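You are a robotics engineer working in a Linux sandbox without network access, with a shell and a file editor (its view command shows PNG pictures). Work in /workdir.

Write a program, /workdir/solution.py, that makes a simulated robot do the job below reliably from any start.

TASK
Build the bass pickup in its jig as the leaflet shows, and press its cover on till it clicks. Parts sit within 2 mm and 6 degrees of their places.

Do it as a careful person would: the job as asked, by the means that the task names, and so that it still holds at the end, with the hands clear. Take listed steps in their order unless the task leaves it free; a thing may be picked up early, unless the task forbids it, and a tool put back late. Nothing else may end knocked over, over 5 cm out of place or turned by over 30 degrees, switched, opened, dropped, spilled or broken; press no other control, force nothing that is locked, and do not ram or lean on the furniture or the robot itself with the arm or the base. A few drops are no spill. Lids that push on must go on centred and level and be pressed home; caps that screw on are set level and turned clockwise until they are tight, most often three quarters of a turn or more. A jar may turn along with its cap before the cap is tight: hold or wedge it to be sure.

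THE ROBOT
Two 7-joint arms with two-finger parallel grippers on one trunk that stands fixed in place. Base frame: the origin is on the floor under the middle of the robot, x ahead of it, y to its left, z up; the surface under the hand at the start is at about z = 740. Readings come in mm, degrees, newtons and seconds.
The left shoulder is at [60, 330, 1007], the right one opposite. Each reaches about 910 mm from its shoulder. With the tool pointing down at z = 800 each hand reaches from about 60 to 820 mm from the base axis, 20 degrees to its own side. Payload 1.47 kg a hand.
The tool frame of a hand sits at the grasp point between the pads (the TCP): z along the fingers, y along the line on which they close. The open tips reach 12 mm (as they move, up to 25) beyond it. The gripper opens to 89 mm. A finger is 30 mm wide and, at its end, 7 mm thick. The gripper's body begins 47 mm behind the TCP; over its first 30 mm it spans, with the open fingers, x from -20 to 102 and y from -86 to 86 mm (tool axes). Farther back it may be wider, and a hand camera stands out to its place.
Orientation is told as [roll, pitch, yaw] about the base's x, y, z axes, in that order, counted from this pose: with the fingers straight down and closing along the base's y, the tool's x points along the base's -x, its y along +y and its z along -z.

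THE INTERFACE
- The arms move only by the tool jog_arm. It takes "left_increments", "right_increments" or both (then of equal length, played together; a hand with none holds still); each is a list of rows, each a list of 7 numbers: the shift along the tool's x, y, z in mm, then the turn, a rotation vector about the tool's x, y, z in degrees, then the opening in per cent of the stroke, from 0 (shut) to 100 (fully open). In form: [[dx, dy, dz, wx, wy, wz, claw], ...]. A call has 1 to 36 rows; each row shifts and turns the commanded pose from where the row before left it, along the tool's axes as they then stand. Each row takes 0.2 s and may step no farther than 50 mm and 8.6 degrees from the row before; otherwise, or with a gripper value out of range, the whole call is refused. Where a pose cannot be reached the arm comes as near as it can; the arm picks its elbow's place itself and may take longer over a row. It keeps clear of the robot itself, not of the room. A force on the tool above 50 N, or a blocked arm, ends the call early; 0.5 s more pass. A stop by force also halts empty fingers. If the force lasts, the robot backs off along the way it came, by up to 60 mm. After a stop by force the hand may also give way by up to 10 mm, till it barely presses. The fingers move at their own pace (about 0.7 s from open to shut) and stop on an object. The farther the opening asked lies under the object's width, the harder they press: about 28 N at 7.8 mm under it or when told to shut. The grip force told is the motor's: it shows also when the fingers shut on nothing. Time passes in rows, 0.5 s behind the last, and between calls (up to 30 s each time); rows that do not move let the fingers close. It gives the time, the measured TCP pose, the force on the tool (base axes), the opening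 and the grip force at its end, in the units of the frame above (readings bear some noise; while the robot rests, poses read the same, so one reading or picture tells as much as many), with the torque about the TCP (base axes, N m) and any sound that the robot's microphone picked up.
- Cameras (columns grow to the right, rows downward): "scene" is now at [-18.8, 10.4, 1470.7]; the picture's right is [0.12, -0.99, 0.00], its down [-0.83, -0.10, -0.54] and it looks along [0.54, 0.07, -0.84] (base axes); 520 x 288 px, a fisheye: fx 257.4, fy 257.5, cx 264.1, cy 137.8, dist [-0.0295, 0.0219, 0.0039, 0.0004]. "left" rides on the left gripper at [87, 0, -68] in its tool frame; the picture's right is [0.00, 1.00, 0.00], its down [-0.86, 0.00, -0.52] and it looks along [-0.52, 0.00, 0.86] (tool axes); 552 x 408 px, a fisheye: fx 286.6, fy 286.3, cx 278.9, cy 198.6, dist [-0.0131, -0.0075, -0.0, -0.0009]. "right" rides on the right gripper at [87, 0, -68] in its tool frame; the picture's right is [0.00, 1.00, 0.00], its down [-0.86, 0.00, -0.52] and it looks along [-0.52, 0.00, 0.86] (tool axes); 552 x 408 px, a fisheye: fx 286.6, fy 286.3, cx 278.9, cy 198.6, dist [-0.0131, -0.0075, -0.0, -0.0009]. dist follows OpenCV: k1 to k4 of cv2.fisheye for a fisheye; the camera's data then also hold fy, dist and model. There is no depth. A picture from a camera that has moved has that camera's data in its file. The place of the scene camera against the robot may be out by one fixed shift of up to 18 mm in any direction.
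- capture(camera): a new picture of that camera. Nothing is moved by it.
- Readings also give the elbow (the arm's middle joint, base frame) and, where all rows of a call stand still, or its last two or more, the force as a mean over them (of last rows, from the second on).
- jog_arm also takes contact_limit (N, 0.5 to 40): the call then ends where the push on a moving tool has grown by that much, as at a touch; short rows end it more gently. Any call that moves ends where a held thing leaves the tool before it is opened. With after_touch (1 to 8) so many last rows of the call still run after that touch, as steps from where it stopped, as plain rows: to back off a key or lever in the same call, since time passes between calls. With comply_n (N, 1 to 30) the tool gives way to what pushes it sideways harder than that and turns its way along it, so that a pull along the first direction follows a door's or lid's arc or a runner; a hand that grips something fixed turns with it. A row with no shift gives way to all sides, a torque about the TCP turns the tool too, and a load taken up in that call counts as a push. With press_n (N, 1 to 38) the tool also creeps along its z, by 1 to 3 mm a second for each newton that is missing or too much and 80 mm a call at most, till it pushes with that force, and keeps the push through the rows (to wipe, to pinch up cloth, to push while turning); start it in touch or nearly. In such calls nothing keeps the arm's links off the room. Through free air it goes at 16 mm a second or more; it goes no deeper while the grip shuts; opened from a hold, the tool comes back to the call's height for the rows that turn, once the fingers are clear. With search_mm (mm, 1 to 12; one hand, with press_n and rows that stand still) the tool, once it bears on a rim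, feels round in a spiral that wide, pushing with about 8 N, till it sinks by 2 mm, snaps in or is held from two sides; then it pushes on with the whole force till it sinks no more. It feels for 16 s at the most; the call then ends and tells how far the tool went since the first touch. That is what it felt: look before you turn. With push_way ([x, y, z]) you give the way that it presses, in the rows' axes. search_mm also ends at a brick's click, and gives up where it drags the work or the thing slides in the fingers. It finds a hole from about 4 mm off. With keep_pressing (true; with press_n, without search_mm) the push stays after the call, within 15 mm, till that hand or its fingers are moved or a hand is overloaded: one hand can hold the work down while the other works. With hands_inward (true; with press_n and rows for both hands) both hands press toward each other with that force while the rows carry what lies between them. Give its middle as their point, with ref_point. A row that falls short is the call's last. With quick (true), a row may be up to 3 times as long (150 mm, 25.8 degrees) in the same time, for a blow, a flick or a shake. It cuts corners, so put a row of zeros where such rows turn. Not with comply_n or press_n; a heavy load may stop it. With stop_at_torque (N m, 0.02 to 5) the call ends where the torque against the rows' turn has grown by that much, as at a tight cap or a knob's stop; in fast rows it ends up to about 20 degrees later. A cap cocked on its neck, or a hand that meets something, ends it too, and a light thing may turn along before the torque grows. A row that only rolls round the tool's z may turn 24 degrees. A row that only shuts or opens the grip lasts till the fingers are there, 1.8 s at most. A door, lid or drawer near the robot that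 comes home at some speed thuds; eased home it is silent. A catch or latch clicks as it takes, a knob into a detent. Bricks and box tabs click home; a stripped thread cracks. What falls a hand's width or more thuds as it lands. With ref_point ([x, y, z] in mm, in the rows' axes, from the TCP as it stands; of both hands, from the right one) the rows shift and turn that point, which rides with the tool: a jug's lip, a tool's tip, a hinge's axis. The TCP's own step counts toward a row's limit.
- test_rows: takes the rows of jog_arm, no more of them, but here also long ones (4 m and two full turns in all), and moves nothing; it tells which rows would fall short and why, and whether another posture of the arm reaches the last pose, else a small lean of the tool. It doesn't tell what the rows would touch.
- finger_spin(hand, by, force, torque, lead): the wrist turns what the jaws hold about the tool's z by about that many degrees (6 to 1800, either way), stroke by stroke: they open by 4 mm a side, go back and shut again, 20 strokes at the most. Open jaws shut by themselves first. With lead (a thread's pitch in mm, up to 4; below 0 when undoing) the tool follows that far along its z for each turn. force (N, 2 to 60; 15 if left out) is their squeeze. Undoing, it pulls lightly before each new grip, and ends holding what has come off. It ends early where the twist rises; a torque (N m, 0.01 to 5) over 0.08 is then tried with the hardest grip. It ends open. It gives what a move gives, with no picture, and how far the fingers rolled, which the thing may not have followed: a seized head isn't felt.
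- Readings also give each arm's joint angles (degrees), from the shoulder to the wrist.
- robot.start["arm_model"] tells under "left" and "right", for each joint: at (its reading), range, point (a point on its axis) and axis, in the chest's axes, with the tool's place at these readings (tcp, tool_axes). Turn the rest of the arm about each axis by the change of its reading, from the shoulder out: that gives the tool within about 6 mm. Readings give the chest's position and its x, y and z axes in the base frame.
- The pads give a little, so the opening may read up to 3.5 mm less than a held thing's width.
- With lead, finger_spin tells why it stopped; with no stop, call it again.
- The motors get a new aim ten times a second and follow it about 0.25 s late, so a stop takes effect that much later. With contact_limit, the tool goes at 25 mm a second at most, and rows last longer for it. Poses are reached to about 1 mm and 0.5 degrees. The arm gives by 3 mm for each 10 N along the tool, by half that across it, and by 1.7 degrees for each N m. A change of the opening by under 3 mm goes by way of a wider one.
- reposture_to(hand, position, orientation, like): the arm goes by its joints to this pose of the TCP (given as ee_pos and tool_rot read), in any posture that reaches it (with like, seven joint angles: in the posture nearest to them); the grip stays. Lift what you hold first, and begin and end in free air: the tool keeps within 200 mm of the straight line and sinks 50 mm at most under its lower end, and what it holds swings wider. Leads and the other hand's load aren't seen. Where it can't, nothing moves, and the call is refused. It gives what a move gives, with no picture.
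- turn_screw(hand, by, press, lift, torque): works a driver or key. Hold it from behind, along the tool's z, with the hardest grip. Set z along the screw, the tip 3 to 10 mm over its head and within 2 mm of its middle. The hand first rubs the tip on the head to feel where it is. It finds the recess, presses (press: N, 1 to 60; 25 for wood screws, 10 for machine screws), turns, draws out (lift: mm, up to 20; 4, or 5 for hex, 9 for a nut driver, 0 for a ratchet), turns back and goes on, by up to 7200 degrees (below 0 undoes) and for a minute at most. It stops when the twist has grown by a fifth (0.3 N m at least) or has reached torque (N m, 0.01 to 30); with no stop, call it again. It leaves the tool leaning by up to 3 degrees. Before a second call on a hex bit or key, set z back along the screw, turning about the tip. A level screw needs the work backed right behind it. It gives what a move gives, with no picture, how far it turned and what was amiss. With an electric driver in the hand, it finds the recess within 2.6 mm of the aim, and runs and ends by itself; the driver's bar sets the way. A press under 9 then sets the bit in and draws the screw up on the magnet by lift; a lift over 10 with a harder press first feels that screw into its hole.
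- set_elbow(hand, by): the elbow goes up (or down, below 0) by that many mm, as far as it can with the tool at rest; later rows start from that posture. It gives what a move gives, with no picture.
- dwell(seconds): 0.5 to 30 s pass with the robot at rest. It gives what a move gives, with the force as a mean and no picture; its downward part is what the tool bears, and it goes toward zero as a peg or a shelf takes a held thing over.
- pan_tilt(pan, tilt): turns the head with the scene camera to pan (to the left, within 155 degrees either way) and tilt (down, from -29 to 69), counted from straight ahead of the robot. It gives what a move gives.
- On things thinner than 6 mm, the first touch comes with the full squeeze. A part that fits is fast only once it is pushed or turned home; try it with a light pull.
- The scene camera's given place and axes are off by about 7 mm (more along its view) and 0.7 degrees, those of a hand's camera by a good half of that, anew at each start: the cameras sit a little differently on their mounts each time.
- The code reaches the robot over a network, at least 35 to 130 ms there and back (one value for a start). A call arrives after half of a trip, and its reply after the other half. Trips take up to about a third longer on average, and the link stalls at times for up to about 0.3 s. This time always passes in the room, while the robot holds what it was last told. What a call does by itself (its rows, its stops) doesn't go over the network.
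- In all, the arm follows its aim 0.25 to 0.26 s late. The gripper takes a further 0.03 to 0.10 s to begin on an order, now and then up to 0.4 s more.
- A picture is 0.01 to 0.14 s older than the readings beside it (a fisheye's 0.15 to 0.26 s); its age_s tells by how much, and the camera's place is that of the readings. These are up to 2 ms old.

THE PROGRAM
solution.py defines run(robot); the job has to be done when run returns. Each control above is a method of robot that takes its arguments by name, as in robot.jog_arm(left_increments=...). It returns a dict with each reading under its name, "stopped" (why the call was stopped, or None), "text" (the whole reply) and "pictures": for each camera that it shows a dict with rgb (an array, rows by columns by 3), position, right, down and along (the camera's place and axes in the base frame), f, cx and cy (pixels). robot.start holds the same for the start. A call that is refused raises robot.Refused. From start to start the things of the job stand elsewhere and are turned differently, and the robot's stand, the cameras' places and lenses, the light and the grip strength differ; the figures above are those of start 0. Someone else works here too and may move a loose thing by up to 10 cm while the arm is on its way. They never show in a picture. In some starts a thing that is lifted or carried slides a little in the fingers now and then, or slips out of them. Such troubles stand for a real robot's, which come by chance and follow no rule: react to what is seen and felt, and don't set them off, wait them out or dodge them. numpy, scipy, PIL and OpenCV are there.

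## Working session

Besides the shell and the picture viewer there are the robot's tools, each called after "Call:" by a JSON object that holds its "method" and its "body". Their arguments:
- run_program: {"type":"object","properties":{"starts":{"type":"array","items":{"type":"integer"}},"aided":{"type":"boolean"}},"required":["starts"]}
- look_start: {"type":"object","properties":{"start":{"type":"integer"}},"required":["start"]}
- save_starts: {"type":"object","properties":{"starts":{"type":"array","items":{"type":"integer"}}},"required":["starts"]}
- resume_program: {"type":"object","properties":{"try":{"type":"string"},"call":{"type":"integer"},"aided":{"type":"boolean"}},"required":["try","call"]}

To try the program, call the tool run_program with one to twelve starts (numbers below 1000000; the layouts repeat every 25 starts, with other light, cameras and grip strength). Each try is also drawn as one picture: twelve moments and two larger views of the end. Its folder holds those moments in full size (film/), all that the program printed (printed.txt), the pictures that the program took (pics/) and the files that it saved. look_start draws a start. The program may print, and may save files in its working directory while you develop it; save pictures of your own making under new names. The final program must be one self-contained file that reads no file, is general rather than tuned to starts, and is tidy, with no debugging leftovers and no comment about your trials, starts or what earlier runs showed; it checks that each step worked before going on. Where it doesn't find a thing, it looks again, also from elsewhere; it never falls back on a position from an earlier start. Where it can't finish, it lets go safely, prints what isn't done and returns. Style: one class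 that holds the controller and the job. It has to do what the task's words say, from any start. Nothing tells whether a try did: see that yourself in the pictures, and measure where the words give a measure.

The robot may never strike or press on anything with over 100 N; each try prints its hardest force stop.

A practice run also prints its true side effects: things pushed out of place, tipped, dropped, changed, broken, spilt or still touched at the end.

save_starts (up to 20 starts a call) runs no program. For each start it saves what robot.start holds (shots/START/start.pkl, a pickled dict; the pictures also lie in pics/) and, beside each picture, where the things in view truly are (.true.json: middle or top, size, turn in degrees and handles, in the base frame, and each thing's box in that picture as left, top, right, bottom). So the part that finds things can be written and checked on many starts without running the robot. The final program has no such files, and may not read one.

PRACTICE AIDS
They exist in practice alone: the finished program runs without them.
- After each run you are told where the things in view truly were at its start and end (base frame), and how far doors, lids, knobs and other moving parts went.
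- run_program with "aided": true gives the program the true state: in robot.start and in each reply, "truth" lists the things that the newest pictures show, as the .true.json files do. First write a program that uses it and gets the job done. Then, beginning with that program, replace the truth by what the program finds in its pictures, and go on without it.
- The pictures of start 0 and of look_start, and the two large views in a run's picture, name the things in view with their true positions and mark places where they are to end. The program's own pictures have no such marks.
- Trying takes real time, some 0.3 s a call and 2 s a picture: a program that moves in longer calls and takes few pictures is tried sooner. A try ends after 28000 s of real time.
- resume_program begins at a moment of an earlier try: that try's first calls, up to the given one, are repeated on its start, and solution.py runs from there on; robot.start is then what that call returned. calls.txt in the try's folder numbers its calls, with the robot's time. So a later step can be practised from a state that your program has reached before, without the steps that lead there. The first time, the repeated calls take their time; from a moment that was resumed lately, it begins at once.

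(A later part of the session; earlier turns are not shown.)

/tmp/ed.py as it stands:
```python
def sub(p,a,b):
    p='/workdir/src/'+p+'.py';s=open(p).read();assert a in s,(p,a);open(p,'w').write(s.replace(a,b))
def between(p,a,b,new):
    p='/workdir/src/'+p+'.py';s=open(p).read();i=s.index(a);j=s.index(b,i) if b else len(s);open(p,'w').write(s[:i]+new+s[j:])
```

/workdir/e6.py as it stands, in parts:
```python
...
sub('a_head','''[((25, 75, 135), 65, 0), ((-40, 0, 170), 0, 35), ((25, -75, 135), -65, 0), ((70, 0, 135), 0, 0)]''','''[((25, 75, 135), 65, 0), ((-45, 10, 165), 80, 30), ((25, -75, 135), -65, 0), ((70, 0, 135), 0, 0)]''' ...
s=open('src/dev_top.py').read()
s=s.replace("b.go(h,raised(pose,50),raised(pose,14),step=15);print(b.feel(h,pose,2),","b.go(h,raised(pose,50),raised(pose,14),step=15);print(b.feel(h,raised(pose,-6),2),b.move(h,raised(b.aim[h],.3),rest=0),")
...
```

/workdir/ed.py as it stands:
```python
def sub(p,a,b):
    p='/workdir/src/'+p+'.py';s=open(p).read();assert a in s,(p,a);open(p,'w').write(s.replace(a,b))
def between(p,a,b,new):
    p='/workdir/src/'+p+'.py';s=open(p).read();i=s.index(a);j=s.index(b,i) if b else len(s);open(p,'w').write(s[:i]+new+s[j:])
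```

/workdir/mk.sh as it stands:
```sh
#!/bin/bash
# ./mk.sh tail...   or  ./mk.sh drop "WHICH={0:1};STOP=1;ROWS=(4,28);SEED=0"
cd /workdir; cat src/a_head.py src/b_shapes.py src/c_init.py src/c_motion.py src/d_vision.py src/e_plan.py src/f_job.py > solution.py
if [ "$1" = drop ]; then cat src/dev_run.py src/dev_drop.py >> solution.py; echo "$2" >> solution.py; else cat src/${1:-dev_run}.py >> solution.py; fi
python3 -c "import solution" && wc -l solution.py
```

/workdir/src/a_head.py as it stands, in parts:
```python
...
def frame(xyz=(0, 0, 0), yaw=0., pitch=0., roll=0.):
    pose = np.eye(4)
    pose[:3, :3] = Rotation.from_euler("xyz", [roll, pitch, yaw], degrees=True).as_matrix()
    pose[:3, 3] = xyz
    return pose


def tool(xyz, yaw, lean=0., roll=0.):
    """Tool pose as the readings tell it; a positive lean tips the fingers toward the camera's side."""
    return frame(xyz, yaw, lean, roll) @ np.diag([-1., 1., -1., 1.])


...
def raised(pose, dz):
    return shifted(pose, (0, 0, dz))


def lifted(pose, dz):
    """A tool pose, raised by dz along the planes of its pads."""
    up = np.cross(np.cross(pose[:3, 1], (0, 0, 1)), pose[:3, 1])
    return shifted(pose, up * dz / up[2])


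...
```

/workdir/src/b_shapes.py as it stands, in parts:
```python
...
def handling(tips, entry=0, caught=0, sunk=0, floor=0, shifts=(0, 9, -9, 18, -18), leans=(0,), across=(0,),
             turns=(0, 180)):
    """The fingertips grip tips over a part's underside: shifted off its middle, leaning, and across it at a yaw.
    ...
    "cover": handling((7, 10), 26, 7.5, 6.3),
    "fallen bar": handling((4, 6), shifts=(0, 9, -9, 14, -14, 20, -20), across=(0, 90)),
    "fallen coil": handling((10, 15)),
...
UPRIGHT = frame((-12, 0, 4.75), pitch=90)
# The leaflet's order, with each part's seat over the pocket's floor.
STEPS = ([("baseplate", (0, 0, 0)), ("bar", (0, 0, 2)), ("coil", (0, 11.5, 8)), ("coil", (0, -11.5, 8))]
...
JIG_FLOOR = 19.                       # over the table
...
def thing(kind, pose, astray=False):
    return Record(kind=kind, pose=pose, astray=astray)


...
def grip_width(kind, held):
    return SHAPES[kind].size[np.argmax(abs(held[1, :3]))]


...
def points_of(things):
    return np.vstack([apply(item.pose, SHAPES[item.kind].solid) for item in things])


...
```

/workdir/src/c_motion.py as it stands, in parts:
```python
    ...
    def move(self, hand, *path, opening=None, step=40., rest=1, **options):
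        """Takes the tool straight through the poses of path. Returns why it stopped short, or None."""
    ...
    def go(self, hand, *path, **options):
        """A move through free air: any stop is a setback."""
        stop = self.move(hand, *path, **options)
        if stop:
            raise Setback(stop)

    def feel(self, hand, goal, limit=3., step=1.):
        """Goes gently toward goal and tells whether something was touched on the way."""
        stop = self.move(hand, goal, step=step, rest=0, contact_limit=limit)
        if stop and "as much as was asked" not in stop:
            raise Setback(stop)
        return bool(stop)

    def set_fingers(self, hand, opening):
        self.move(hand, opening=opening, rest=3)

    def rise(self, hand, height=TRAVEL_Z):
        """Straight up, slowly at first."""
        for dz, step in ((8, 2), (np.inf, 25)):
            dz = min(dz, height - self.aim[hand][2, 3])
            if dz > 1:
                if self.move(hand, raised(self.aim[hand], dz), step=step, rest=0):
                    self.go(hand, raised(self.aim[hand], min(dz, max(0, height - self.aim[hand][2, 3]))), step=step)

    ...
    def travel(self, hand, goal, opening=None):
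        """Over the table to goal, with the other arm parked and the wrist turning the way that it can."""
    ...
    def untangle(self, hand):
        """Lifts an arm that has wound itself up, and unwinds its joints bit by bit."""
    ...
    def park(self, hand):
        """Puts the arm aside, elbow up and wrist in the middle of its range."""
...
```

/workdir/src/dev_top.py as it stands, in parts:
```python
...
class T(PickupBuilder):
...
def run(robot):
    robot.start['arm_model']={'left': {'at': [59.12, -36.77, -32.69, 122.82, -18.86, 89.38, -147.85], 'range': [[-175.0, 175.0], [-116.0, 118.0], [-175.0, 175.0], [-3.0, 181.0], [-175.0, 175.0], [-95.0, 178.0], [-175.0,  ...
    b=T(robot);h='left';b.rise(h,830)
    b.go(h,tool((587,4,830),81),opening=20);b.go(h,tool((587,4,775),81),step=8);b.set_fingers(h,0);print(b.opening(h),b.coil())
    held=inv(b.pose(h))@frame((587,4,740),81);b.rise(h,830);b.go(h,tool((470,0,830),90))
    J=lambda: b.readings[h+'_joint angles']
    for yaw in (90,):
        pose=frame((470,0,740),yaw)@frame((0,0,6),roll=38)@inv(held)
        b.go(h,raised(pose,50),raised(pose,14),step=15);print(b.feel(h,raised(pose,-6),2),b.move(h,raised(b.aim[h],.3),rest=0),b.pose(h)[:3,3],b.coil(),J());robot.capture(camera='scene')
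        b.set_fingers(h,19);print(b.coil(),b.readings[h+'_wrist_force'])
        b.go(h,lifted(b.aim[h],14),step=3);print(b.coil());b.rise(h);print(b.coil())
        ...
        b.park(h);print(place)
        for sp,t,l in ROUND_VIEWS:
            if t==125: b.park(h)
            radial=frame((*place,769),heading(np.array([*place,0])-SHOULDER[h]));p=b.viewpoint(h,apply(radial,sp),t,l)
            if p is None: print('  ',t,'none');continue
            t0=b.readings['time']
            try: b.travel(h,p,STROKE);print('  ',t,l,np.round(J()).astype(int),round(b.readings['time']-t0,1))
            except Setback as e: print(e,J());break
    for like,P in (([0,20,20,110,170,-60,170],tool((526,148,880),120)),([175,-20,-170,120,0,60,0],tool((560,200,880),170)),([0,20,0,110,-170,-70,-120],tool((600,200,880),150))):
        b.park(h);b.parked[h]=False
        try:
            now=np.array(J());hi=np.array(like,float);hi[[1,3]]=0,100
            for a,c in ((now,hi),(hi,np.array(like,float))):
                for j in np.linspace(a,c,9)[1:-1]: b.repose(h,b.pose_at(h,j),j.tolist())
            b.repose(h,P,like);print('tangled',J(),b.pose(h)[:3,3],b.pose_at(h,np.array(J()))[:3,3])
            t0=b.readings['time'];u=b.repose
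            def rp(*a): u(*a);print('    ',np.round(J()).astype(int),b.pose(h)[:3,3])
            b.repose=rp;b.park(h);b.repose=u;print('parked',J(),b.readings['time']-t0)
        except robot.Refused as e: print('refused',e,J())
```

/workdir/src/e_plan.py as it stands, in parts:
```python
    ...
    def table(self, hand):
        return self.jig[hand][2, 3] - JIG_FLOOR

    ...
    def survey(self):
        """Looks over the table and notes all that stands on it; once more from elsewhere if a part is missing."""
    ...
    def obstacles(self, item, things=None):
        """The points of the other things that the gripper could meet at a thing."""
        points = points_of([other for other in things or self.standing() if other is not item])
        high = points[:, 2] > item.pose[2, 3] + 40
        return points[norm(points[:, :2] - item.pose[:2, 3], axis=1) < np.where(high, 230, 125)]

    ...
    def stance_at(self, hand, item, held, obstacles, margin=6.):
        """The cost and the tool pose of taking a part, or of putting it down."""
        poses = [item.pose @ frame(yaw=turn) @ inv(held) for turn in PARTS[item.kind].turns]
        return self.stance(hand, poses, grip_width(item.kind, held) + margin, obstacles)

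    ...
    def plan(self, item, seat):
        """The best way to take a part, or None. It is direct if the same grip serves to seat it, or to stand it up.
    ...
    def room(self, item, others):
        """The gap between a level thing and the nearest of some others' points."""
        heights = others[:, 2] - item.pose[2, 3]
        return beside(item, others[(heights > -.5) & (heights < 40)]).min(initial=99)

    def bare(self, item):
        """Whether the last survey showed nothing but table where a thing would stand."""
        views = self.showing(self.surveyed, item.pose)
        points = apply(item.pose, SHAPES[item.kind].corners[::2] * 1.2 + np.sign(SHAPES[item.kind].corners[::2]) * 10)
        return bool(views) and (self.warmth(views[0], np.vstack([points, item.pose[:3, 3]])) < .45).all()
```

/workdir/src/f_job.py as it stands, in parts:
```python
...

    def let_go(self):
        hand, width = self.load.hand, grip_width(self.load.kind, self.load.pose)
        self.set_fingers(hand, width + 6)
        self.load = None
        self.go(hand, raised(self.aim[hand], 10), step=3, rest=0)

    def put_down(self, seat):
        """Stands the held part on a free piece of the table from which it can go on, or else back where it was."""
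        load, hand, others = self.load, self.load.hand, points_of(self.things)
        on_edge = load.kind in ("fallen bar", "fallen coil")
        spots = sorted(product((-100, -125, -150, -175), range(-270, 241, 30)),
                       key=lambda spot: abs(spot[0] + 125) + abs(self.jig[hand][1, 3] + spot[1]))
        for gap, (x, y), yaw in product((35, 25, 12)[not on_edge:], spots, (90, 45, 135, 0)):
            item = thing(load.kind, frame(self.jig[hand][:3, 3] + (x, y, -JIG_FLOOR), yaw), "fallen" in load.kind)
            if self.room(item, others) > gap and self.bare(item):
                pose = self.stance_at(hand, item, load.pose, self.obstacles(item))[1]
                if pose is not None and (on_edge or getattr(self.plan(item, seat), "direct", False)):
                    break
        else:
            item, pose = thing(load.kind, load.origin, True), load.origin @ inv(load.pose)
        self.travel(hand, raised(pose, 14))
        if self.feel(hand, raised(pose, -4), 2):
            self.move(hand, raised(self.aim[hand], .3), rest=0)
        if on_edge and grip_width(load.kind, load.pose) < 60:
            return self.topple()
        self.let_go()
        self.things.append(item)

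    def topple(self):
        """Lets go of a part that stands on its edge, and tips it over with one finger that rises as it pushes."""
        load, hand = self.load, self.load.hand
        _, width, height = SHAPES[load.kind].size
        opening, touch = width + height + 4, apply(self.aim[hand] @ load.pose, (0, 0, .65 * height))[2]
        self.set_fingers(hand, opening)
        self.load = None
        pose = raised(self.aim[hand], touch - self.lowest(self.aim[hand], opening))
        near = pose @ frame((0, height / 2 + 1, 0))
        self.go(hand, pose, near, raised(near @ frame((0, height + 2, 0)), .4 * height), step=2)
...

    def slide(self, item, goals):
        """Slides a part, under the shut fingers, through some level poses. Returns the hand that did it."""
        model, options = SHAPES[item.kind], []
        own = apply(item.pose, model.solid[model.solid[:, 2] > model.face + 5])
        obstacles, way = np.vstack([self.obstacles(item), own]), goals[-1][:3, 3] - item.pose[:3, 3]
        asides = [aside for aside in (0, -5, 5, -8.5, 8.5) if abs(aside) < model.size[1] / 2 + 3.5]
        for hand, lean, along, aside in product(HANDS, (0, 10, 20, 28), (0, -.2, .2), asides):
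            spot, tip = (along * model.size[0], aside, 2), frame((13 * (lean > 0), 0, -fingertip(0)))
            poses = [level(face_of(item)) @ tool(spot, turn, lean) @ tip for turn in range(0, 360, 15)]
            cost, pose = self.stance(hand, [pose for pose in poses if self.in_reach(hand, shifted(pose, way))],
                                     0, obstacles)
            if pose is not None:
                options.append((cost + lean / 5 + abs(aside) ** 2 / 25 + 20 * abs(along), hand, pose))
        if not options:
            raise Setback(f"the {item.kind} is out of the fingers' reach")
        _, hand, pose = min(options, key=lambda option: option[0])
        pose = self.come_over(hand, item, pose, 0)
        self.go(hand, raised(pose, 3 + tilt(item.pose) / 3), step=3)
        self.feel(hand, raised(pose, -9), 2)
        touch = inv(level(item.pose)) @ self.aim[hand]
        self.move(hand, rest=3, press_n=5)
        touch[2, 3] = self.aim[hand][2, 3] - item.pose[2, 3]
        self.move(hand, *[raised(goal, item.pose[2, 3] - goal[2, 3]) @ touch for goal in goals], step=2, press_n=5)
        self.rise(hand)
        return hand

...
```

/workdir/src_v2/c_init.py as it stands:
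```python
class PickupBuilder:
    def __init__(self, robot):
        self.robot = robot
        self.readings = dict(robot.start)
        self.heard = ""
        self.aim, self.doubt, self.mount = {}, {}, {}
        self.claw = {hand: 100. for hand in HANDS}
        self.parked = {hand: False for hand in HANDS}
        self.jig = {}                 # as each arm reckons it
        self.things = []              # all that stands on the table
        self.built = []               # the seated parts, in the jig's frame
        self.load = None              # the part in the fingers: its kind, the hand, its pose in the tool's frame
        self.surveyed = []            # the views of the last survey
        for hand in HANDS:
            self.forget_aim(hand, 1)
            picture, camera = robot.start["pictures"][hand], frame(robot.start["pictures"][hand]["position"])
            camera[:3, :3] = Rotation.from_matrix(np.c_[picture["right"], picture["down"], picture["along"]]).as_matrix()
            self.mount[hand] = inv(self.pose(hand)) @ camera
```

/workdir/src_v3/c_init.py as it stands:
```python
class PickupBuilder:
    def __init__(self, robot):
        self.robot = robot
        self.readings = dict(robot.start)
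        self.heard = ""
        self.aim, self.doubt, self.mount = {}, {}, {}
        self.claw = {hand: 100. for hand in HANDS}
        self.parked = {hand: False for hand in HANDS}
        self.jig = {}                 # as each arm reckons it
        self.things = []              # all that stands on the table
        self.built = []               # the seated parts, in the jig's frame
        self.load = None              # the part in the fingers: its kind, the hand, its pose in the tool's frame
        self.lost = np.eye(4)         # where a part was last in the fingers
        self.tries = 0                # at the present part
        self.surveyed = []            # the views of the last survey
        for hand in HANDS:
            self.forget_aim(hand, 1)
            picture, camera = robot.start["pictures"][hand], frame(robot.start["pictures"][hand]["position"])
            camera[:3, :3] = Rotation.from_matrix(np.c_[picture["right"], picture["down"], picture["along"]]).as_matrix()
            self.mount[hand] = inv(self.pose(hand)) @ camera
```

Call:
{"method": "resume_program", "body": {"try": "029_start25", "call": 532, "aided": true}}

```text
start 25: the program ran to its end; ended at 1120 s after 152 calls; force stops 0; side effects: none; picture: runs/033_start25/film.png
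truly, at the start (base frame, mm): pickup baseplate middle [588.0, 238.0, 750.0], turned -102.0 degrees; ferrite bar middle [541.0, 103.0, 757.0], turned -97.0 degrees; wound coil middle [603.0, 36.0, 746.0], turned -95.0 degrees; wound coil middle [699.0, 322.0, 746.0], turned 147.0 degrees; pole piece middle [491.0, 215.0, 752.0], turned 129.0 degrees; pole piece middle [683.0, 192.0, 752.0], turned 156.0 degrees; pole piece middle [575.0, -75.0, 752.0], turned 37.0 degrees; pole piece middle [759.0, 115.0, 752.0], turned -86.0 degrees; pole piece middle [503.0, -90.0, 752.0], turned 81.0 degrees; pole piece middle [671.0, 261.0, 752.0], turned 5.0 degrees; pole piece middle [558.0, -3.0, 752.0], turned 38.0 degrees; pole piece middle [592.0, 159.0, 752.0], turned 63.0 degrees; pickup cover middle [531.0, -176.0, 750.0], turned 173.0 degrees; magnet rest middle [541.0, 103.0, 747.0], turned -97.0 degrees; pole holder middle [685.0, -130.0, 747.0], turned -90.0 degrees
truly, at the end (base frame, mm): pickup baseplate middle [675.0, 60.0, 769.0], turned 90.0 degrees; ferrite bar middle [540.0, 103.0, 757.0], turned -96.0 degrees; wound coil middle [482.0, 1.0, 746.0], turned -89.0 degrees; wound coil middle [709.0, 253.0, 746.0], turned 126.0 degrees; pole piece middle [491.0, 215.0, 752.0], turned 129.0 degrees; pole piece middle [683.0, 192.0, 752.0], turned 156.0 degrees; pole piece middle [575.0, -75.0, 752.0], turned 37.0 degrees; pole piece middle [503.0, -90.0, 752.0], turned 81.0 degrees; pole piece middle [658.0, 251.0, 745.0], turned -52.0 degrees; pole piece middle [556.0, -4.0, 752.0], turned 38.0 degrees; pole piece middle [592.0, 159.0, 752.0], turned 63.0 degrees; pickup cover middle [531.0, -176.0, 750.0], turned 173.0 degrees; magnet rest middle [541.0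, 103.0, 747.0], turned -97.0 degrees
13.4 ([588.0, 4.0, 751.0], -99.0, 90)
True None [491.8   1.  771.5] ([477.0, 1.0, 753.0], -90.0, 128) [2.3, 68.8, 50.6, 64.2, -22.5, 93.7, -43.6]
([478.0, 1.0, 752.0], -90.0, 138) [-0.2, 0.3, 0.6]
([482.0, 1.0, 746.0], -89.0, 180)
([482.0, 1.0, 746.0], -89.0, 180)
(615, 221)
   65 0 [ -2  27  15 104  -9  50  79] 4.3
   80 30 [ 19  22   6 114 -41  55 123] 5.9
   -65 0 [-19  31  34 103 -21  52 -59] 9.4
   0 0 [ -8  25  21 108 -12  49   8] 6.9
(575, 110)
   65 0 [  5  27  21 105 -12  50  81] 5.5
   80 30 [ 26  21  13 115 -43  56 124] 5.7
   -65 0 [-12  32  40 105 -25  52 -57] 9.3
   0 0 [ -3  26  29 109 -16  49  11] 6.7
(500, 100)
   65 0 [  1  17  28 121 -12  45  83] 5.3
   80 30 [ 18  13  26 129 -45  54 130] 5.9
   -65 0 [ -2  17  30 121 -12  45 -66] 9.5
   0 0 [  6  13  22 125  -7  43   5] 6.6
(450, 250)
   65 0 [-15   0  28 142   0  39  76] 4.3
   80 30 [-16  -5  48 148 -36  48 129] 5.9
   -65 0 [ 29  -1 -19 142  -1  39 -76] 9.5
   0 0 [ 24  -4 -13 146  -2  39   1] 6.9
(700, -40)
   65 0 [ 26  62  12  48 -13  62  76] 6.2
   80 30 [ 42  55  -1  61 -31  69 105] 5.7
   -65 0 [ 15  65  33  47 -32  64 -60] 9.5
   0 0 [ 17  60  25  57 -26  58  10] 7.3
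tangled [7.7, 43.4, 25.2, 72.7, 161.7, -68.1, 153.6] [526.9 147.4 879.7] [526.7 147.8 879.6]
     [-16 -28   1 138   0  70 -16] [380.1 420.4 999.8]
parked [-16.5, -28.2, 0.6, 138.1, 0.3, 70.0, -16.1] 5.0
tangled [152.5, -19.9, -134.5, 113.3, -17.3, 54.0, 16.8] [559.5 201.2 880.3] [559.2 201.  880. ]
     [-16 -28   0 138   0  70 -15] [ 379.9  420.  1000.1]
parked [-15.5, -28.1, 0.0, 137.9, -0.2, 70.3, -15.4] 4.800000000000182
tangled [-36.3, 36.6, 60.7, 102.1, -35.7, 63.1, 6.8] [599.5 199.9 880.3] [599.5 199.8 880.8]
     [-16 -28   0 138   0  70 -16] [379.8 420.1 999.6]
parked [-15.9, -28.3, 0.1, 138.2, 0.1, 70.0, -16.0] 2.099999999999909
```

```bash
cd /workdir; cat > e7.py <<'EOF'
from ed import *
between('f_job','''    def let_go(self):''','''    def slide(''','''    def let_go(self):
        hand, width = self.load.hand, grip_width(self.load.kind, self.load.pose)
        self.set_fingers(hand, width + 6)
        self.load = None
        self.go(hand, lifted(self.aim[hand], 12), step=3, rest=0)

    def free_spot(self, seat, rest):
        """Where the held part may go on the table, rest telling how it meets it: the thing and the tool pose there.

        It must have room, and lie so that it can go on from there; failing that it goes back where it was.
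        """
        load, hand, others = self.load, self.load.hand, points_of(self.things)
        spots = sorted(product((-100, -125, -150, -175), range(-270, 241, 30)),
                       key=lambda spot: abs(spot[0] + 125) + abs(self.jig[hand][1, 3] + spot[1]))
        for gap, (x, y), yaw in product((35, 25, 12)[load.kind not in ON_EDGE:], spots, (90, 45, 135, 0, 180)):
            item = thing(load.kind, frame(self.jig[hand][:3, 3] + (x, y, -JIG_FLOOR), yaw), "fallen" in load.kind)
            if self.room(item, others) > gap and self.bare(item):
                pose = self.stance_at(hand, thing(item.kind, item.pose @ rest), load.pose, self.obstacles(item))[1]
                if pose is not None and (load.kind in ON_EDGE or getattr(self.plan(item, seat), "direct", False)):
                    return item, pose
        return thing(load.kind, load.origin, True), load.origin @ inv(load.pose)

    def put_down(self, seat):
        """Sets the held part on the table. One that stood on its edge is set down aslant, so that it sinks flat."""
        load, hand = self.load, self.load.hand
        aslant = load.kind in ON_EDGE and grip_width(load.kind, load.pose) < 60
        item, pose = self.free_spot(seat, ASLANT if aslant else np.eye(4))
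        self.travel(hand, lifted(pose, 14))
        if self.feel(hand, lifted(pose, -5), 2):
            self.move(hand, raised(self.aim[hand], .3), rest=0)
        self.let_go()
        if aslant:
            self.survey()
        else:
            self.things.append(item)

''')
sub('b_shapes','''# The leaflet's order''','''ON_EDGE = ("fallen bar", "fallen coil")
ASLANT = frame((0, 0, 5), roll=38)
# The leaflet's order''')
sub('b_shapes','''"fallen bar": handling((4, 6),''','''"fallen bar": handling((6.5,),''')
s=open('src/dev_top.py').read()
i=s.index("    b=T(robot)");j=s.index("    for like,P in")
s=s[:i]+'''    b=T(robot);h='left';b.rise(h,860);b.jig={};b.things=[];b.parked={'left':False,'right':True};J=lambda: b.readings[h+'_joint angles']
'''+s[j:].replace("b.repose=rp;b.park(h)","b.repose=rp;b.untangle(h);b.park(h)").replace("([0,20,0,110,-170,-70,-120],tool((600,200,880),150))","([-30,50,70,110,-170,-90,-170],tool((524,150,857),40))")
open('src/dev_top.py','w').write(s)
EOF
python3 e7.py; ./mk.sh dev_top
```

```text
1337 solution.py
```

Call:
{"method": "resume_program", "body": {"try": "029_start25", "call": 532, "aided": true}}

```text
start 25: the program ran to its end; ended at 970 s after 76 calls; force stops 0; side effects: none; picture: runs/034_start25/film.png
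truly, at the start (base frame, mm): pickup baseplate middle [588.0, 238.0, 750.0], turned -102.0 degrees; ferrite bar middle [541.0, 103.0, 757.0], turned -97.0 degrees; wound coil middle [603.0, 36.0, 746.0], turned -95.0 degrees; wound coil middle [699.0, 322.0, 746.0], turned 147.0 degrees; pole piece middle [491.0, 215.0, 752.0], turned 129.0 degrees; pole piece middle [683.0, 192.0, 752.0], turned 156.0 degrees; pole piece middle [575.0, -75.0, 752.0], turned 37.0 degrees; pole piece middle [759.0, 115.0, 752.0], turned -86.0 degrees; pole piece middle [503.0, -90.0, 752.0], turned 81.0 degrees; pole piece middle [671.0, 261.0, 752.0], turned 5.0 degrees; pole piece middle [558.0, -3.0, 752.0], turned 38.0 degrees; pole piece middle [592.0, 159.0, 752.0], turned 63.0 degrees; pickup cover middle [531.0, -176.0, 750.0], turned 173.0 degrees; magnet rest middle [541.0, 103.0, 747.0], turned -97.0 degrees; pole holder middle [685.0, -130.0, 747.0], turned -90.0 degrees
truly, at the end (base frame, mm): pickup baseplate middle [675.0, 60.0, 769.0], turned 90.0 degrees; ferrite bar middle [540.0, 103.0, 757.0], turned -96.0 degrees; wound coil middle [587.0, 4.0, 751.0], turned -99.0 degrees; wound coil middle [709.0, 253.0, 746.0], turned 126.0 degrees; pole piece middle [491.0, 215.0, 752.0], turned 129.0 degrees; pole piece middle [683.0, 192.0, 752.0], turned 156.0 degrees; pole piece middle [575.0, -75.0, 752.0], turned 37.0 degrees; pole piece middle [503.0, -90.0, 752.0], turned 81.0 degrees; pole piece middle [658.0, 251.0, 745.0], turned -52.0 degrees; pole piece middle [556.0, -4.0, 752.0], turned 38.0 degrees; pole piece middle [592.0, 159.0, 752.0], turned 63.0 degrees; pickup cover middle [531.0, -176.0, 750.0], turned 173.0 degrees; magnet rest middle [541.0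, 103.0, 747.0], turned -97.0 degrees
tangled [7.6, 42.9, 25.2, 73.4, 161.7, -67.6, 153.6] [526.  148.  880.2] [526.  148.  880.1]
     [  6  22  26  87 161 -68 154] [488.  164.1 990.6]
     [  6   0  27 100 162 -68 153] [ 426.3  190.3 1072.3]
     [  3   0  23 100 139 -48 129] [ 560.3  260.5 1124.7]
     [  0   0  19 100 115 -29 106] [ 651.8  303.  1207.2]
     [ -4   0  15 100  91  -8  82] [ 701.8  310.5 1269.8]
     [ -7   0  12 100  68  11  58] [ 718.3  299.9 1281.2]
     [-10   0   8 100  46  31  32] [ 705.1  309.6 1232.3]
     [-13   0   4 100  23  50   8] [ 654.9  368.6 1150.7]
     [-16   0   0 100   0  70 -16] [ 560.6  473.5 1087.2]
     [-16 -28   0 138   0  70 -16] [380.2 419.9 999.6]
parked [-15.7, -28.3, 0.1, 138.2, -0.1, 69.9, -15.6] 13.700000000000045
tangled [152.8, -19.9, -134.5, 113.4, -17.9, 53.8, 17.4] [559.4 199.8 880.1] [559.2 199.5 879.6]
     [ 140    0 -122  100  -18   53   17] [ 627.6  193.  1135.1]
     [ 136    0 -123  100  -15   56   13] [ 627.9  238.5 1127.3]
     [102  -2 -92 100 -15  59   9] [ 624.8  282.6 1119.1]
     [ 96   1 -93 100  -9  60   2] [ 617.6  325.7 1111.3]
     [ 88   0 -89 100  -7  63  -2] [ 607.4  366.6 1104.3]
     [ 84   0 -90 100  -5  65  -6] [ 594.4  405.3 1098.4]
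     [ 80   0 -90 100  -3  68 -11] [ 578.9  440.  1092.7]
     [ 73   0 -89 100   0  70 -16] [ 561.   473.  1086.7]
     [-16 -28   0 138   0  70 -16] [ 379.3  419.5 1000.2]
parked [-15.5, -28.3, -0.3, 138.1, 0.1, 70.3, -15.7] 17.199999999999932
tangled [-35.3, 25.5, 60.7, 118.5, -28.4, 51.8, -98.9] [524.3 150.  856.6] [524.6 150.3 856.6]
     [-34  12  59 110 -27  51 -99] [598.8 156.5 991.8]
     [-33   0  58 100 -28  52 -99] [ 623.5  141.4 1151.7]
     [-37   0  52 100 -22  56 -78] [ 630.   237.4 1132.9]
     [-41   0  46 100 -14  61 -57] [ 618.3  327.1 1114.5]
     [-45   0  39 100  -7  65 -37] [ 593.9  406.4 1098.6]
     [-49   0  33 100   0  70 -16] [ 560.4  473.4 1087. ]
     [-15 -28   0 138   0  70 -16] [379.9 419.1 999.9]
parked [-15.2, -28.2, -0.3, 138.1, -0.1, 70.1, -15.6] 11.299999999999955
```

```bash
cd /workdir; ./mk.sh drop "WHICH={5:1,7:1,9:1,11:1,12:1};STOP=14;ROWS=(5,24);SEED=3"
```

```text
1442 solution.py
```

Call:
{"method": "run_program", "body": {"starts": [50,51,52,53,54,55,56,58], "aided": true}}

```text
start 50: the program ran to its end; ended at 2680 s after 1569 calls; force stops 0; side effects: none; picture: runs/035_start50/film.png
truly, at the start (base frame, mm): pickup baseplate middle [588.0, 239.0, 750.0], turned -102.0 degrees; ferrite bar middle [541.0, 103.0, 757.0], turned -96.0 degrees; wound coil middle [603.0, 36.0, 746.0], turned -95.0 degrees; wound coil middle [699.0, 322.0, 746.0], turned 147.0 degrees; pole piece middle [491.0, 215.0, 752.0], turned 129.0 degrees; pole piece middle [683.0, 192.0, 752.0], turned 156.0 degrees; pole piece middle [575.0, -75.0, 752.0], turned 37.0 degrees; pole piece middle [759.0, 116.0, 752.0], turned -86.0 degrees; pole piece middle [503.0, -90.0, 752.0], turned 81.0 degrees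; pole piece middle [670.0, 261.0, 752.0], turned 5.0 degrees; pole piece middle [558.0, -3.0, 752.0], turned 38.0 degrees; pole piece middle [592.0, 159.0, 752.0], turned 64.0 degrees; pickup cover middle [531.0, -176.0, 750.0], turned 173.0 degrees; magnet rest middle [541.0, 103.0, 747.0], turned -96.0 degrees; pole holder middle [685.0, -130.0, 747.0], turned -90.0 degrees
truly, at the end (base frame, mm): pickup baseplate middle [675.0, 61.0, 769.0], turned 90.0 degrees; wound coil middle [664.0, 61.0, 773.0], turned -90.0 degrees; wound coil middle [686.0, 61.0, 773.0], turned 90.0 degrees; pole piece middle [686.0, 89.0, 773.0], turned 126.0 degrees; pole piece middle [664.0, 51.0, 773.0], turned 138.0 degrees; pole piece middle [686.0, 32.0, 773.0], turned -129.0 degrees; pole piece middle [738.0, 103.0, 745.0], turned -58.0 degrees; pole piece middle [686.0, 70.0, 773.0], turned -96.0 degrees; pole piece middle [686.0, 51.0, 773.0], turned 37.0 degrees; pole piece middle [663.0, 89.0, 773.0], turned 60.0 degrees; pickup cover middle [531.0, -176.0, 750.0], turned 173.0 degrees; leaflet middle [923.0, 93.0, 873.0], turned -84.0 degrees; magnet rest middle [541.0, 104.0, 747.0], turned -96.0 degrees; pole holder middle [685.0, -130.0, 747.0], turned -90.0 degrees
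Setback: the pole slipped out of the fingers
Setback: the pole slipped out of the fingers
Setback: right hand out of reach, approached as far as the arm can
Setback: the pole slipped out of the fingers
Setback: the pole slipped out of the fingers
Setback: the fallen pole is out of the fingers' reach
Setback: the fallen pole is out of the fingers' reach
Setback: the fallen pole is out of the fingers' reach
Setback: the fallen pole is out of the fingers' reach
Setback: the fallen pole is out of the fingers' reach
Setback: the fallen pole is out of the fingers' reach
Setback: the fallen pole is out of the fingers' reach
Setback: the fallen pole is out of the fingers' reach
built 11 robot time 2679.6 real 2922

start 51: the program ran to its end; ended at 2503 s after 1542 calls; force stops 0; side effects: none; picture: runs/035_start51/film.png
truly, at the start (base frame, mm): pickup baseplate middle [536.0, 199.0, 750.0], turned -108.0 degrees; ferrite bar middle [515.0, -15.0, 757.0], turned -90.0 degrees; wound coil middle [599.0, 104.0, 746.0], turned 18.0 degrees; wound coil middle [702.0, 105.0, 746.0], turned -91.0 degrees; pole piece middle [691.0, -394.0, 752.0], turned -159.0 degrees; pole piece middle [726.0, -375.0, 752.0], turned -150.0 degrees; pole piece middle [766.0, -276.0, 752.0], turned 74.0 degrees; pole piece middle [606.0, -268.0, 752.0], turned -78.0 degrees; pole piece middle [600.0, 43.0, 752.0], turned 117.0 degrees; pole piece middle [766.0, -186.0, 752.0], turned -128.0 degrees; pole piece middle [747.0, -72.0, 752.0], turned -82.0 degrees; pole piece middle [505.0, -360.0, 752.0], turned -45.0 degrees; pickup cover middle [515.0, -147.0, 750.0], turned -14.0 degrees; magnet rest middle [515.0, -15.0, 747.0], turned -90.0 degrees; pole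 holder middle [685.0, -230.0, 747.0], turned -90.0 degrees
truly, at the end (base frame, mm): pole piece middle [687.0, -69.0, 773.0], turned 169.0 degrees; pole piece middle [687.0, -50.0, 773.0], turned -118.0 degrees; pole piece middle [664.0, -69.0, 773.0], turned -4.0 degrees; pole piece middle [687.0, -31.0, 773.0], turned -53.0 degrees; pole piece middle [664.0, -50.0, 773.0], turned 144.0 degrees; pole piece middle [664.0, -31.0, 773.0], turned -125.0 degrees; pole piece middle [664.0, -12.0, 773.0], turned 55.0 degrees; pole piece middle [687.0, -12.0, 773.0], turned -11.0 degrees; pickup cover middle [675.0, -40.0, 773.0], turned 90.0 degrees; magnet rest middle [515.0, -15.0, 747.0], turned -90.0 degrees; pole holder middle [685.0, -230.0, 747.0], turned -90.0 degrees; leaflet middle [940.0, -86.0, 873.0], turned -78.0 degrees
Setback: the baseplate is no longer where it was
Setback: the pole slipped out of the fingers
Setback: the pole slipped out of the fingers
Setback: the pole slipped out of the fingers
Setback: left hand out of reach, approached as far as the arm can
Setback: the pole slipped out of the fingers
Setback: left hand out of reach, approached as far as the arm can
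Setback: the cover slipped out of the fingers
built 12 robot time 2503.3 real 2867

start 52: the program ran to its end; ended at 2000 s after 1195 calls; force stops 0; side effects: none; picture: runs/035_start52/film.png
truly, at the start (base frame, mm): pickup baseplate middle [446.0, 225.0, 751.0], turned -139.0 degrees; ferrite bar middle [459.0, 71.0, 757.0], turned -105.0 degrees; wound coil middle [621.0, 312.0, 746.0], turned 33.0 degrees; wound coil middle [636.0, 205.0, 746.0], turned 55.0 degrees; pole piece middle [509.0, -151.0, 752.0], turned -92.0 degrees; pole piece middle [421.0, -22.0, 752.0], turned 12.0 degrees; pole piece middle [642.0, -77.0, 752.0], turned 169.0 degrees; pole piece middle [675.0, 88.0, 752.0], turned 153.0 degrees; pole piece middle [366.0, 147.0, 752.0], turned -79.0 degrees; pole piece middle [749.0, -172.0, 752.0], turned -42.0 degrees; pole piece middle [457.0, -48.0, 752.0], turned 25.0 degrees; pole piece middle [616.0, -239.0, 752.0], turned 37.0 degrees; pickup cover middle [416.0, -166.0, 750.0], turned -46.0 degrees; magnet rest middle [459.0, 71.0, 747.0], turned -105.0 degrees; pole holder middle [585.0, -130.0, 747.0], turned -90.0 degrees
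truly, at the end (base frame, mm): pickup baseplate middle [575.0, 61.0, 769.0], turned 90.0 degrees; wound coil middle [587.0, 60.0, 773.0], turned -90.0 degrees; wound coil middle [564.0, 61.0, 773.0], turned -90.0 degrees; pole piece middle [587.0, 32.0, 773.0], turned -71.0 degrees; pole piece middle [564.0, 89.0, 773.0], turned 34.0 degrees; pole piece middle [564.0, 70.0, 773.0], turned -154.0 degrees; pole piece middle [564.0, 51.0, 773.0], turned -123.0 degrees; pole piece middle [587.0, 89.0, 773.0], turned -82.0 degrees; pole piece middle [564.0, 32.0, 773.0], turned 55.0 degrees; pole piece middle [587.0, 70.0, 773.0], turned 46.0 degrees; pole piece middle [587.0, 51.0, 773.0], turned 57.0 degrees; pickup cover middle [575.0, 61.0, 773.0], turned 90.0 degrees; tuning machine middle [655.0, -574.0, 758.0], turned -90.0 degrees; pole holder middle [582.0, -145.0, 747.0], turned -82.0 degrees; tuning machine middle [656.0, -636.0, 758.0], turned -90.0 degrees; magnet rest middle [459.0, 71.0, 747.0], turned -105.0 degrees
Setback: the pole slipped out of the fingers
Setback: the pole slipped out of the fingers
Setback: the pole slipped out of the fingers
Setback: the pole slipped out of the fingers
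Setback: the cover slipped out of the fingers
The pickup is built and its cover has clicked.
built 13 robot time 2000.0 real 2113

start 53: the program ran to its end; ended at 703 s after 459 calls; force stops 0; side effects: none; picture: runs/035_start53/film.png
truly, at the start (base frame, mm): pickup baseplate middle [518.0, 202.0, 750.0], turned 65.0 degrees; ferrite bar middle [441.0, 34.0, 757.0], turned -95.0 degrees; wound coil middle [661.0, 234.0, 746.0], turned 36.0 degrees; wound coil middle [651.0, 141.0, 746.0], turned 168.0 degrees; pole piece middle [506.0, 6.0, 752.0], turned 168.0 degrees; pole piece middle [474.0, -198.0, 752.0], turned 3.0 degrees; pole piece middle [582.0, -362.0, 752.0], turned -102.0 degrees; pole piece middle [697.0, -75.0, 752.0], turned -63.0 degrees; pole piece middle [569.0, -188.0, 752.0], turned -179.0 degrees; pole piece middle [543.0, 122.0, 752.0], turned 62.0 degrees; pole piece middle [524.0, -185.0, 752.0], turned -74.0 degrees; pole piece middle [681.0, 24.0, 752.0], turned -37.0 degrees; pickup cover middle [502.0, -103.0, 750.0], turned -126.0 degrees; magnet rest middle [441.0, 34.0, 747.0], turned -95.0 degrees; pole holder middle [635.0, -180.0, 747.0], turned -90.0 degrees
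truly, at the end (base frame, mm): pickup baseplate middle [625.0, 10.0, 769.0], turned 90.0 degrees; ferrite bar middle [625.0, 10.0, 764.0], turned -90.0 degrees; wound coil middle [613.0, 11.0, 773.0], turned -90.0 degrees; wound coil middle [636.0, 11.0, 773.0], turned 90.0 degrees; pole piece middle [636.0, 20.0, 773.0], turned 147.0 degrees; pole piece middle [636.0, 39.0, 773.0], turned 28.0 degrees; pole piece middle [582.0, -362.0, 752.0], turned -102.0 degrees; pole piece middle [697.0, -75.0, 752.0], turned -63.0 degrees; pole piece middle [569.0, -188.0, 752.0], turned -179.0 degrees; pole piece middle [636.0, -27.0, 785.0], turned 1.0 degrees; pole piece middle [636.0, 1.0, 773.0], turned -68.0 degrees; pole piece middle [681.0, 24.0, 752.0], turned -37.0 degrees; pickup cover middle [502.0, -103.0, 750.0], turned -126.0 degrees; pole holder middle [635.0, -180.0, 747.0], turned -90.0 degrees; magnet rest middle [441.0, 34.0, 747.0], turned -95.0 degrees; leaflet middle [885.0, 14.0, 873.0], turned -89.0 degrees
Setback: the pole slipped out of the fingers
Setback: the pole slipped out of the fingers
built 7 robot time 703.2 real 657

start 54: the program ran to its end; ended at 530 s after 358 calls; force stops 0; side effects: none; picture: runs/035_start54/film.png
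truly, at the start (base frame, mm): pickup baseplate middle [508.0, 157.0, 751.0], turned -170.0 degrees; ferrite bar middle [517.0, -23.0, 757.0], turned -96.0 degrees; wound coil middle [617.0, 221.0, 746.0], turned 131.0 degrees; wound coil middle [740.0, 186.0, 746.0], turned -146.0 degrees; pole piece middle [587.0, 18.0, 752.0], turned 63.0 degrees; pole piece middle [592.0, 111.0, 752.0], turned -75.0 degrees; pole piece middle [602.0, -303.0, 752.0], turned -123.0 degrees; pole piece middle [632.0, -303.0, 752.0], turned 95.0 degrees; pole piece middle [496.0, 67.0, 752.0], turned 124.0 degrees; pole piece middle [582.0, -264.0, 752.0], turned 27.0 degrees; pole piece middle [521.0, -222.0, 752.0], turned -114.0 degrees; pole piece middle [451.0, -79.0, 752.0], turned 68.0 degrees; pickup cover middle [570.0, -142.0, 750.0], turned -143.0 degrees; magnet rest middle [517.0, -23.0, 747.0], turned -96.0 degrees; pole holder middle [685.0, -180.0, 747.0], turned -90.0 degrees
truly, at the end (base frame, mm): pickup baseplate middle [675.0, 10.0, 769.0], turned 90.0 degrees; wound coil middle [687.0, 10.0, 773.0], turned 90.0 degrees; wound coil middle [664.0, 10.0, 773.0], turned 91.0 degrees; pole piece middle [587.0, 18.0, 752.0], turned 63.0 degrees; pole piece middle [592.0, 111.0, 752.0], turned -75.0 degrees; pole piece middle [602.0, -303.0, 752.0], turned -123.0 degrees; pole piece middle [632.0, -303.0, 752.0], turned 95.0 degrees; pole piece middle [687.0, 9.0, 785.0], turned 180.0 degrees; pole piece middle [582.0, -264.0, 752.0], turned 27.0 degrees; pole piece middle [521.0, -222.0, 752.0], turned -114.0 degrees; pole piece middle [687.0, 38.0, 773.0], turned 82.0 degrees; pickup cover middle [570.0, -142.0, 750.0], turned -143.0 degrees; magnet rest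 middle [517.0, -23.0, 747.0], turned -96.0 degrees; pole holder middle [685.0, -180.0, 747.0], turned -90.0 degrees; leaflet middle [939.0, -4.0, 873.0], turned -77.0 degrees
Setback: the pole slipped out of the fingers
built 5 robot time 529.5 real 496

start 55: the program ran to its end; ended at 2426 s after 1546 calls; force stops 0; side effects: none; picture: runs/035_start55/film.png
truly, at the start (base frame, mm): pickup baseplate middle [461.0, 280.0, 750.0], turned 66.0 degrees; ferrite bar middle [464.0, 36.0, 757.0], turned -89.0 degrees; wound coil middle [546.0, 7.0, 746.0], turned 101.0 degrees; wound coil middle [515.0, 171.0, 746.0], turned 153.0 degrees; pole piece middle [551.0, -90.0, 752.0], turned 75.0 degrees; pole piece middle [444.0, -73.0, 752.0], turned -171.0 degrees; pole piece middle [531.0, -118.0, 752.0], turned -20.0 degrees; pole piece middle [615.0, -241.0, 752.0], turned -62.0 degrees; pole piece middle [505.0, 115.0, 752.0], turned 55.0 degrees; pole piece middle [742.0, -193.0, 752.0], turned 35.0 degrees; pole piece middle [706.0, -99.0, 752.0], turned 30.0 degrees; pole piece middle [670.0, -227.0, 752.0], turned 21.0 degrees; pickup cover middle [542.0, -229.0, 750.0], turned -93.0 degrees; magnet rest middle [464.0, 36.0, 747.0], turned -89.0 degrees; pole holder middle [635.0, -130.0, 747.0], turned -90.0 degrees
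truly, at the end (base frame, mm): pickup baseplate middle [625.0, 60.0, 769.0], turned -90.0 degrees; wound coil middle [614.0, 60.0, 773.0], turned 90.0 degrees; wound coil middle [636.0, 60.0, 773.0], turned 90.0 degrees; pole piece middle [613.0, 70.0, 773.0], turned -59.0 degrees; pole piece middle [636.0, 89.0, 773.0], turned -146.0 degrees; pole piece middle [637.0, 70.0, 773.0], turned 0.0 degrees; pole piece middle [636.0, 51.0, 773.0], turned -56.0 degrees; pole piece middle [613.0, 89.0, 773.0], turned 93.0 degrees; pole piece middle [614.0, 51.0, 773.0], turned -19.0 degrees; pole piece middle [637.0, 32.0, 773.0], turned 64.0 degrees; pole piece middle [613.0, 32.0, 773.0], turned 36.0 degrees; pickup cover middle [625.0, 60.0, 773.0], turned -90.0 degrees; tuning machine middle [705.0, -574.0, 758.0], turned -90.0 degrees
Setback: the baseplate slipped out of the fingers
Setback: the coil is no longer where it was
Setback: the pole slipped out of the fingers
Setback: the pole slipped out of the fingers
Setback: right hand out of reach, approached as far as the arm can
Setback: the pole slipped out of the fingers
Setback: the pole slipped out of the fingers
Setback: the pole slipped out of the fingers
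Setback: the cover slipped out of the fingers
Setback: the cover slipped out of the fingers
The pickup is built and its cover has clicked.
built 13 robot time 2425.7 real 2526

start 56: the program ran to its end; ended at 755 s after 511 calls; force stops 0; side effects: none; picture: runs/035_start56/film.png
truly, at the start (base frame, mm): pickup baseplate middle [615.0, 140.0, 751.0], turned -7.0 degrees; ferrite bar middle [508.0, 78.0, 757.0], turned -109.0 degrees; wound coil middle [433.0, -33.0, 746.0], turned 90.0 degrees; wound coil middle [478.0, 182.0, 746.0], turned -157.0 degrees; pole piece middle [732.0, -7.0, 752.0], turned -39.0 degrees; pole piece middle [728.0, -163.0, 752.0], turned -136.0 degrees; pole piece middle [741.0, -55.0, 752.0], turned -85.0 degrees; pole piece middle [541.0, -60.0, 752.0], turned -109.0 degrees; pole piece middle [733.0, 31.0, 752.0], turned -101.0 degrees; pole piece middle [738.0, -117.0, 752.0], turned -11.0 degrees; pole piece middle [740.0, -316.0, 752.0], turned -132.0 degrees; pickup cover middle [520.0, -129.0, 750.0], turned -158.0 degrees; magnet rest middle [508.0, 78.0, 747.0], turned -109.0 degrees; pole holder middle [635.0, -180.0, 747.0], turned -90.0 degrees
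truly, at the end (base frame, mm): pickup baseplate middle [625.0, 10.0, 769.0], turned -90.0 degrees; wound coil middle [637.0, 11.0, 773.0], turned 90.0 degrees; wound coil middle [614.0, 10.0, 773.0], turned -90.0 degrees; pole piece middle [732.0, -7.0, 752.0], turned -39.0 degrees; pole piece middle [637.0, 26.0, 785.0], turned -113.0 degrees; pole piece middle [741.0, -55.0, 752.0], turned -85.0 degrees; pole piece middle [637.0, 39.0, 773.0], turned -94.0 degrees; pole piece middle [733.0, 31.0, 752.0], turned -101.0 degrees; pole piece middle [738.0, -117.0, 752.0], turned -11.0 degrees; pole piece middle [676.0, 39.0, 752.0], turned 25.0 degrees; pickup cover middle [520.0, -129.0, 750.0], turned -158.0 degrees; magnet rest middle [508.0, 78.0, 747.0], turned -109.0 degrees; pole holder middle [635.0, -180.0, 747.0], turned -90.0 degrees; leaflet middle [875.0, -60.0, 873.0], turned -92.0 degrees
Setback: the bar does not go into its seat
Setback: the pole slipped out of the fingers
built 5 robot time 755.1 real 756

start 58: the program ran to its end; ended at 1668 s after 1055 calls; force stops 0; side effects: none; picture: runs/035_start58/film.png
truly, at the start (base frame, mm): pickup baseplate middle [554.0, 264.0, 750.0], turned -83.0 degrees; ferrite bar middle [535.0, -11.0, 757.0], turned -63.0 degrees; wound coil middle [649.0, 157.0, 746.0], turned 67.0 degrees; wound coil middle [501.0, 129.0, 746.0], turned -83.0 degrees; pole piece middle [548.0, -309.0, 752.0], turned -95.0 degrees; pole piece middle [607.0, -107.0, 752.0], turned 53.0 degrees; pole piece middle [464.0, -25.0, 752.0], turned 9.0 degrees; pole piece middle [562.0, 63.0, 752.0], turned 9.0 degrees; pole piece middle [753.0, -119.0, 752.0], turned 107.0 degrees; pole piece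 middle [763.0, 129.0, 752.0], turned 9.0 degrees; pole piece middle [556.0, 105.0, 752.0], turned 79.0 degrees; pole piece middle [669.0, -329.0, 752.0], turned -74.0 degrees; pickup cover middle [519.0, -158.0, 750.0], turned -92.0 degrees; magnet rest middle [535.0, -11.0, 747.0], turned -63.0 degrees; pole holder middle [685.0, -180.0, 747.0], turned -90.0 degrees
truly, at the end (base frame, mm): pole piece middle [686.0, 19.0, 773.0], turned -107.0 degrees; pole piece middle [664.0, 39.0, 773.0], turned 78.0 degrees; pole piece middle [687.0, 38.0, 773.0], turned 33.0 degrees; pole piece middle [687.0, -19.0, 773.0], turned -13.0 degrees; pole piece middle [664.0, 20.0, 773.0], turned 128.0 degrees; pole piece middle [663.0, 0.0, 773.0], turned 10.0 degrees; pole piece middle [687.0, 0.0, 773.0], turned 61.0 degrees; pole piece middle [664.0, -18.0, 773.0], turned -117.0 degrees; pickup cover middle [675.0, 10.0, 773.0], turned -91.0 degrees
Setback: the pole slipped out of the fingers
Setback: the pole slipped out of the fingers
Setback: the pole slipped out of the fingers
Setback: the pole slipped out of the fingers
Setback: the cover slipped out of the fingers
The pickup is built and its cover has clicked.
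built 13 robot time 1668.4 real 1697
```

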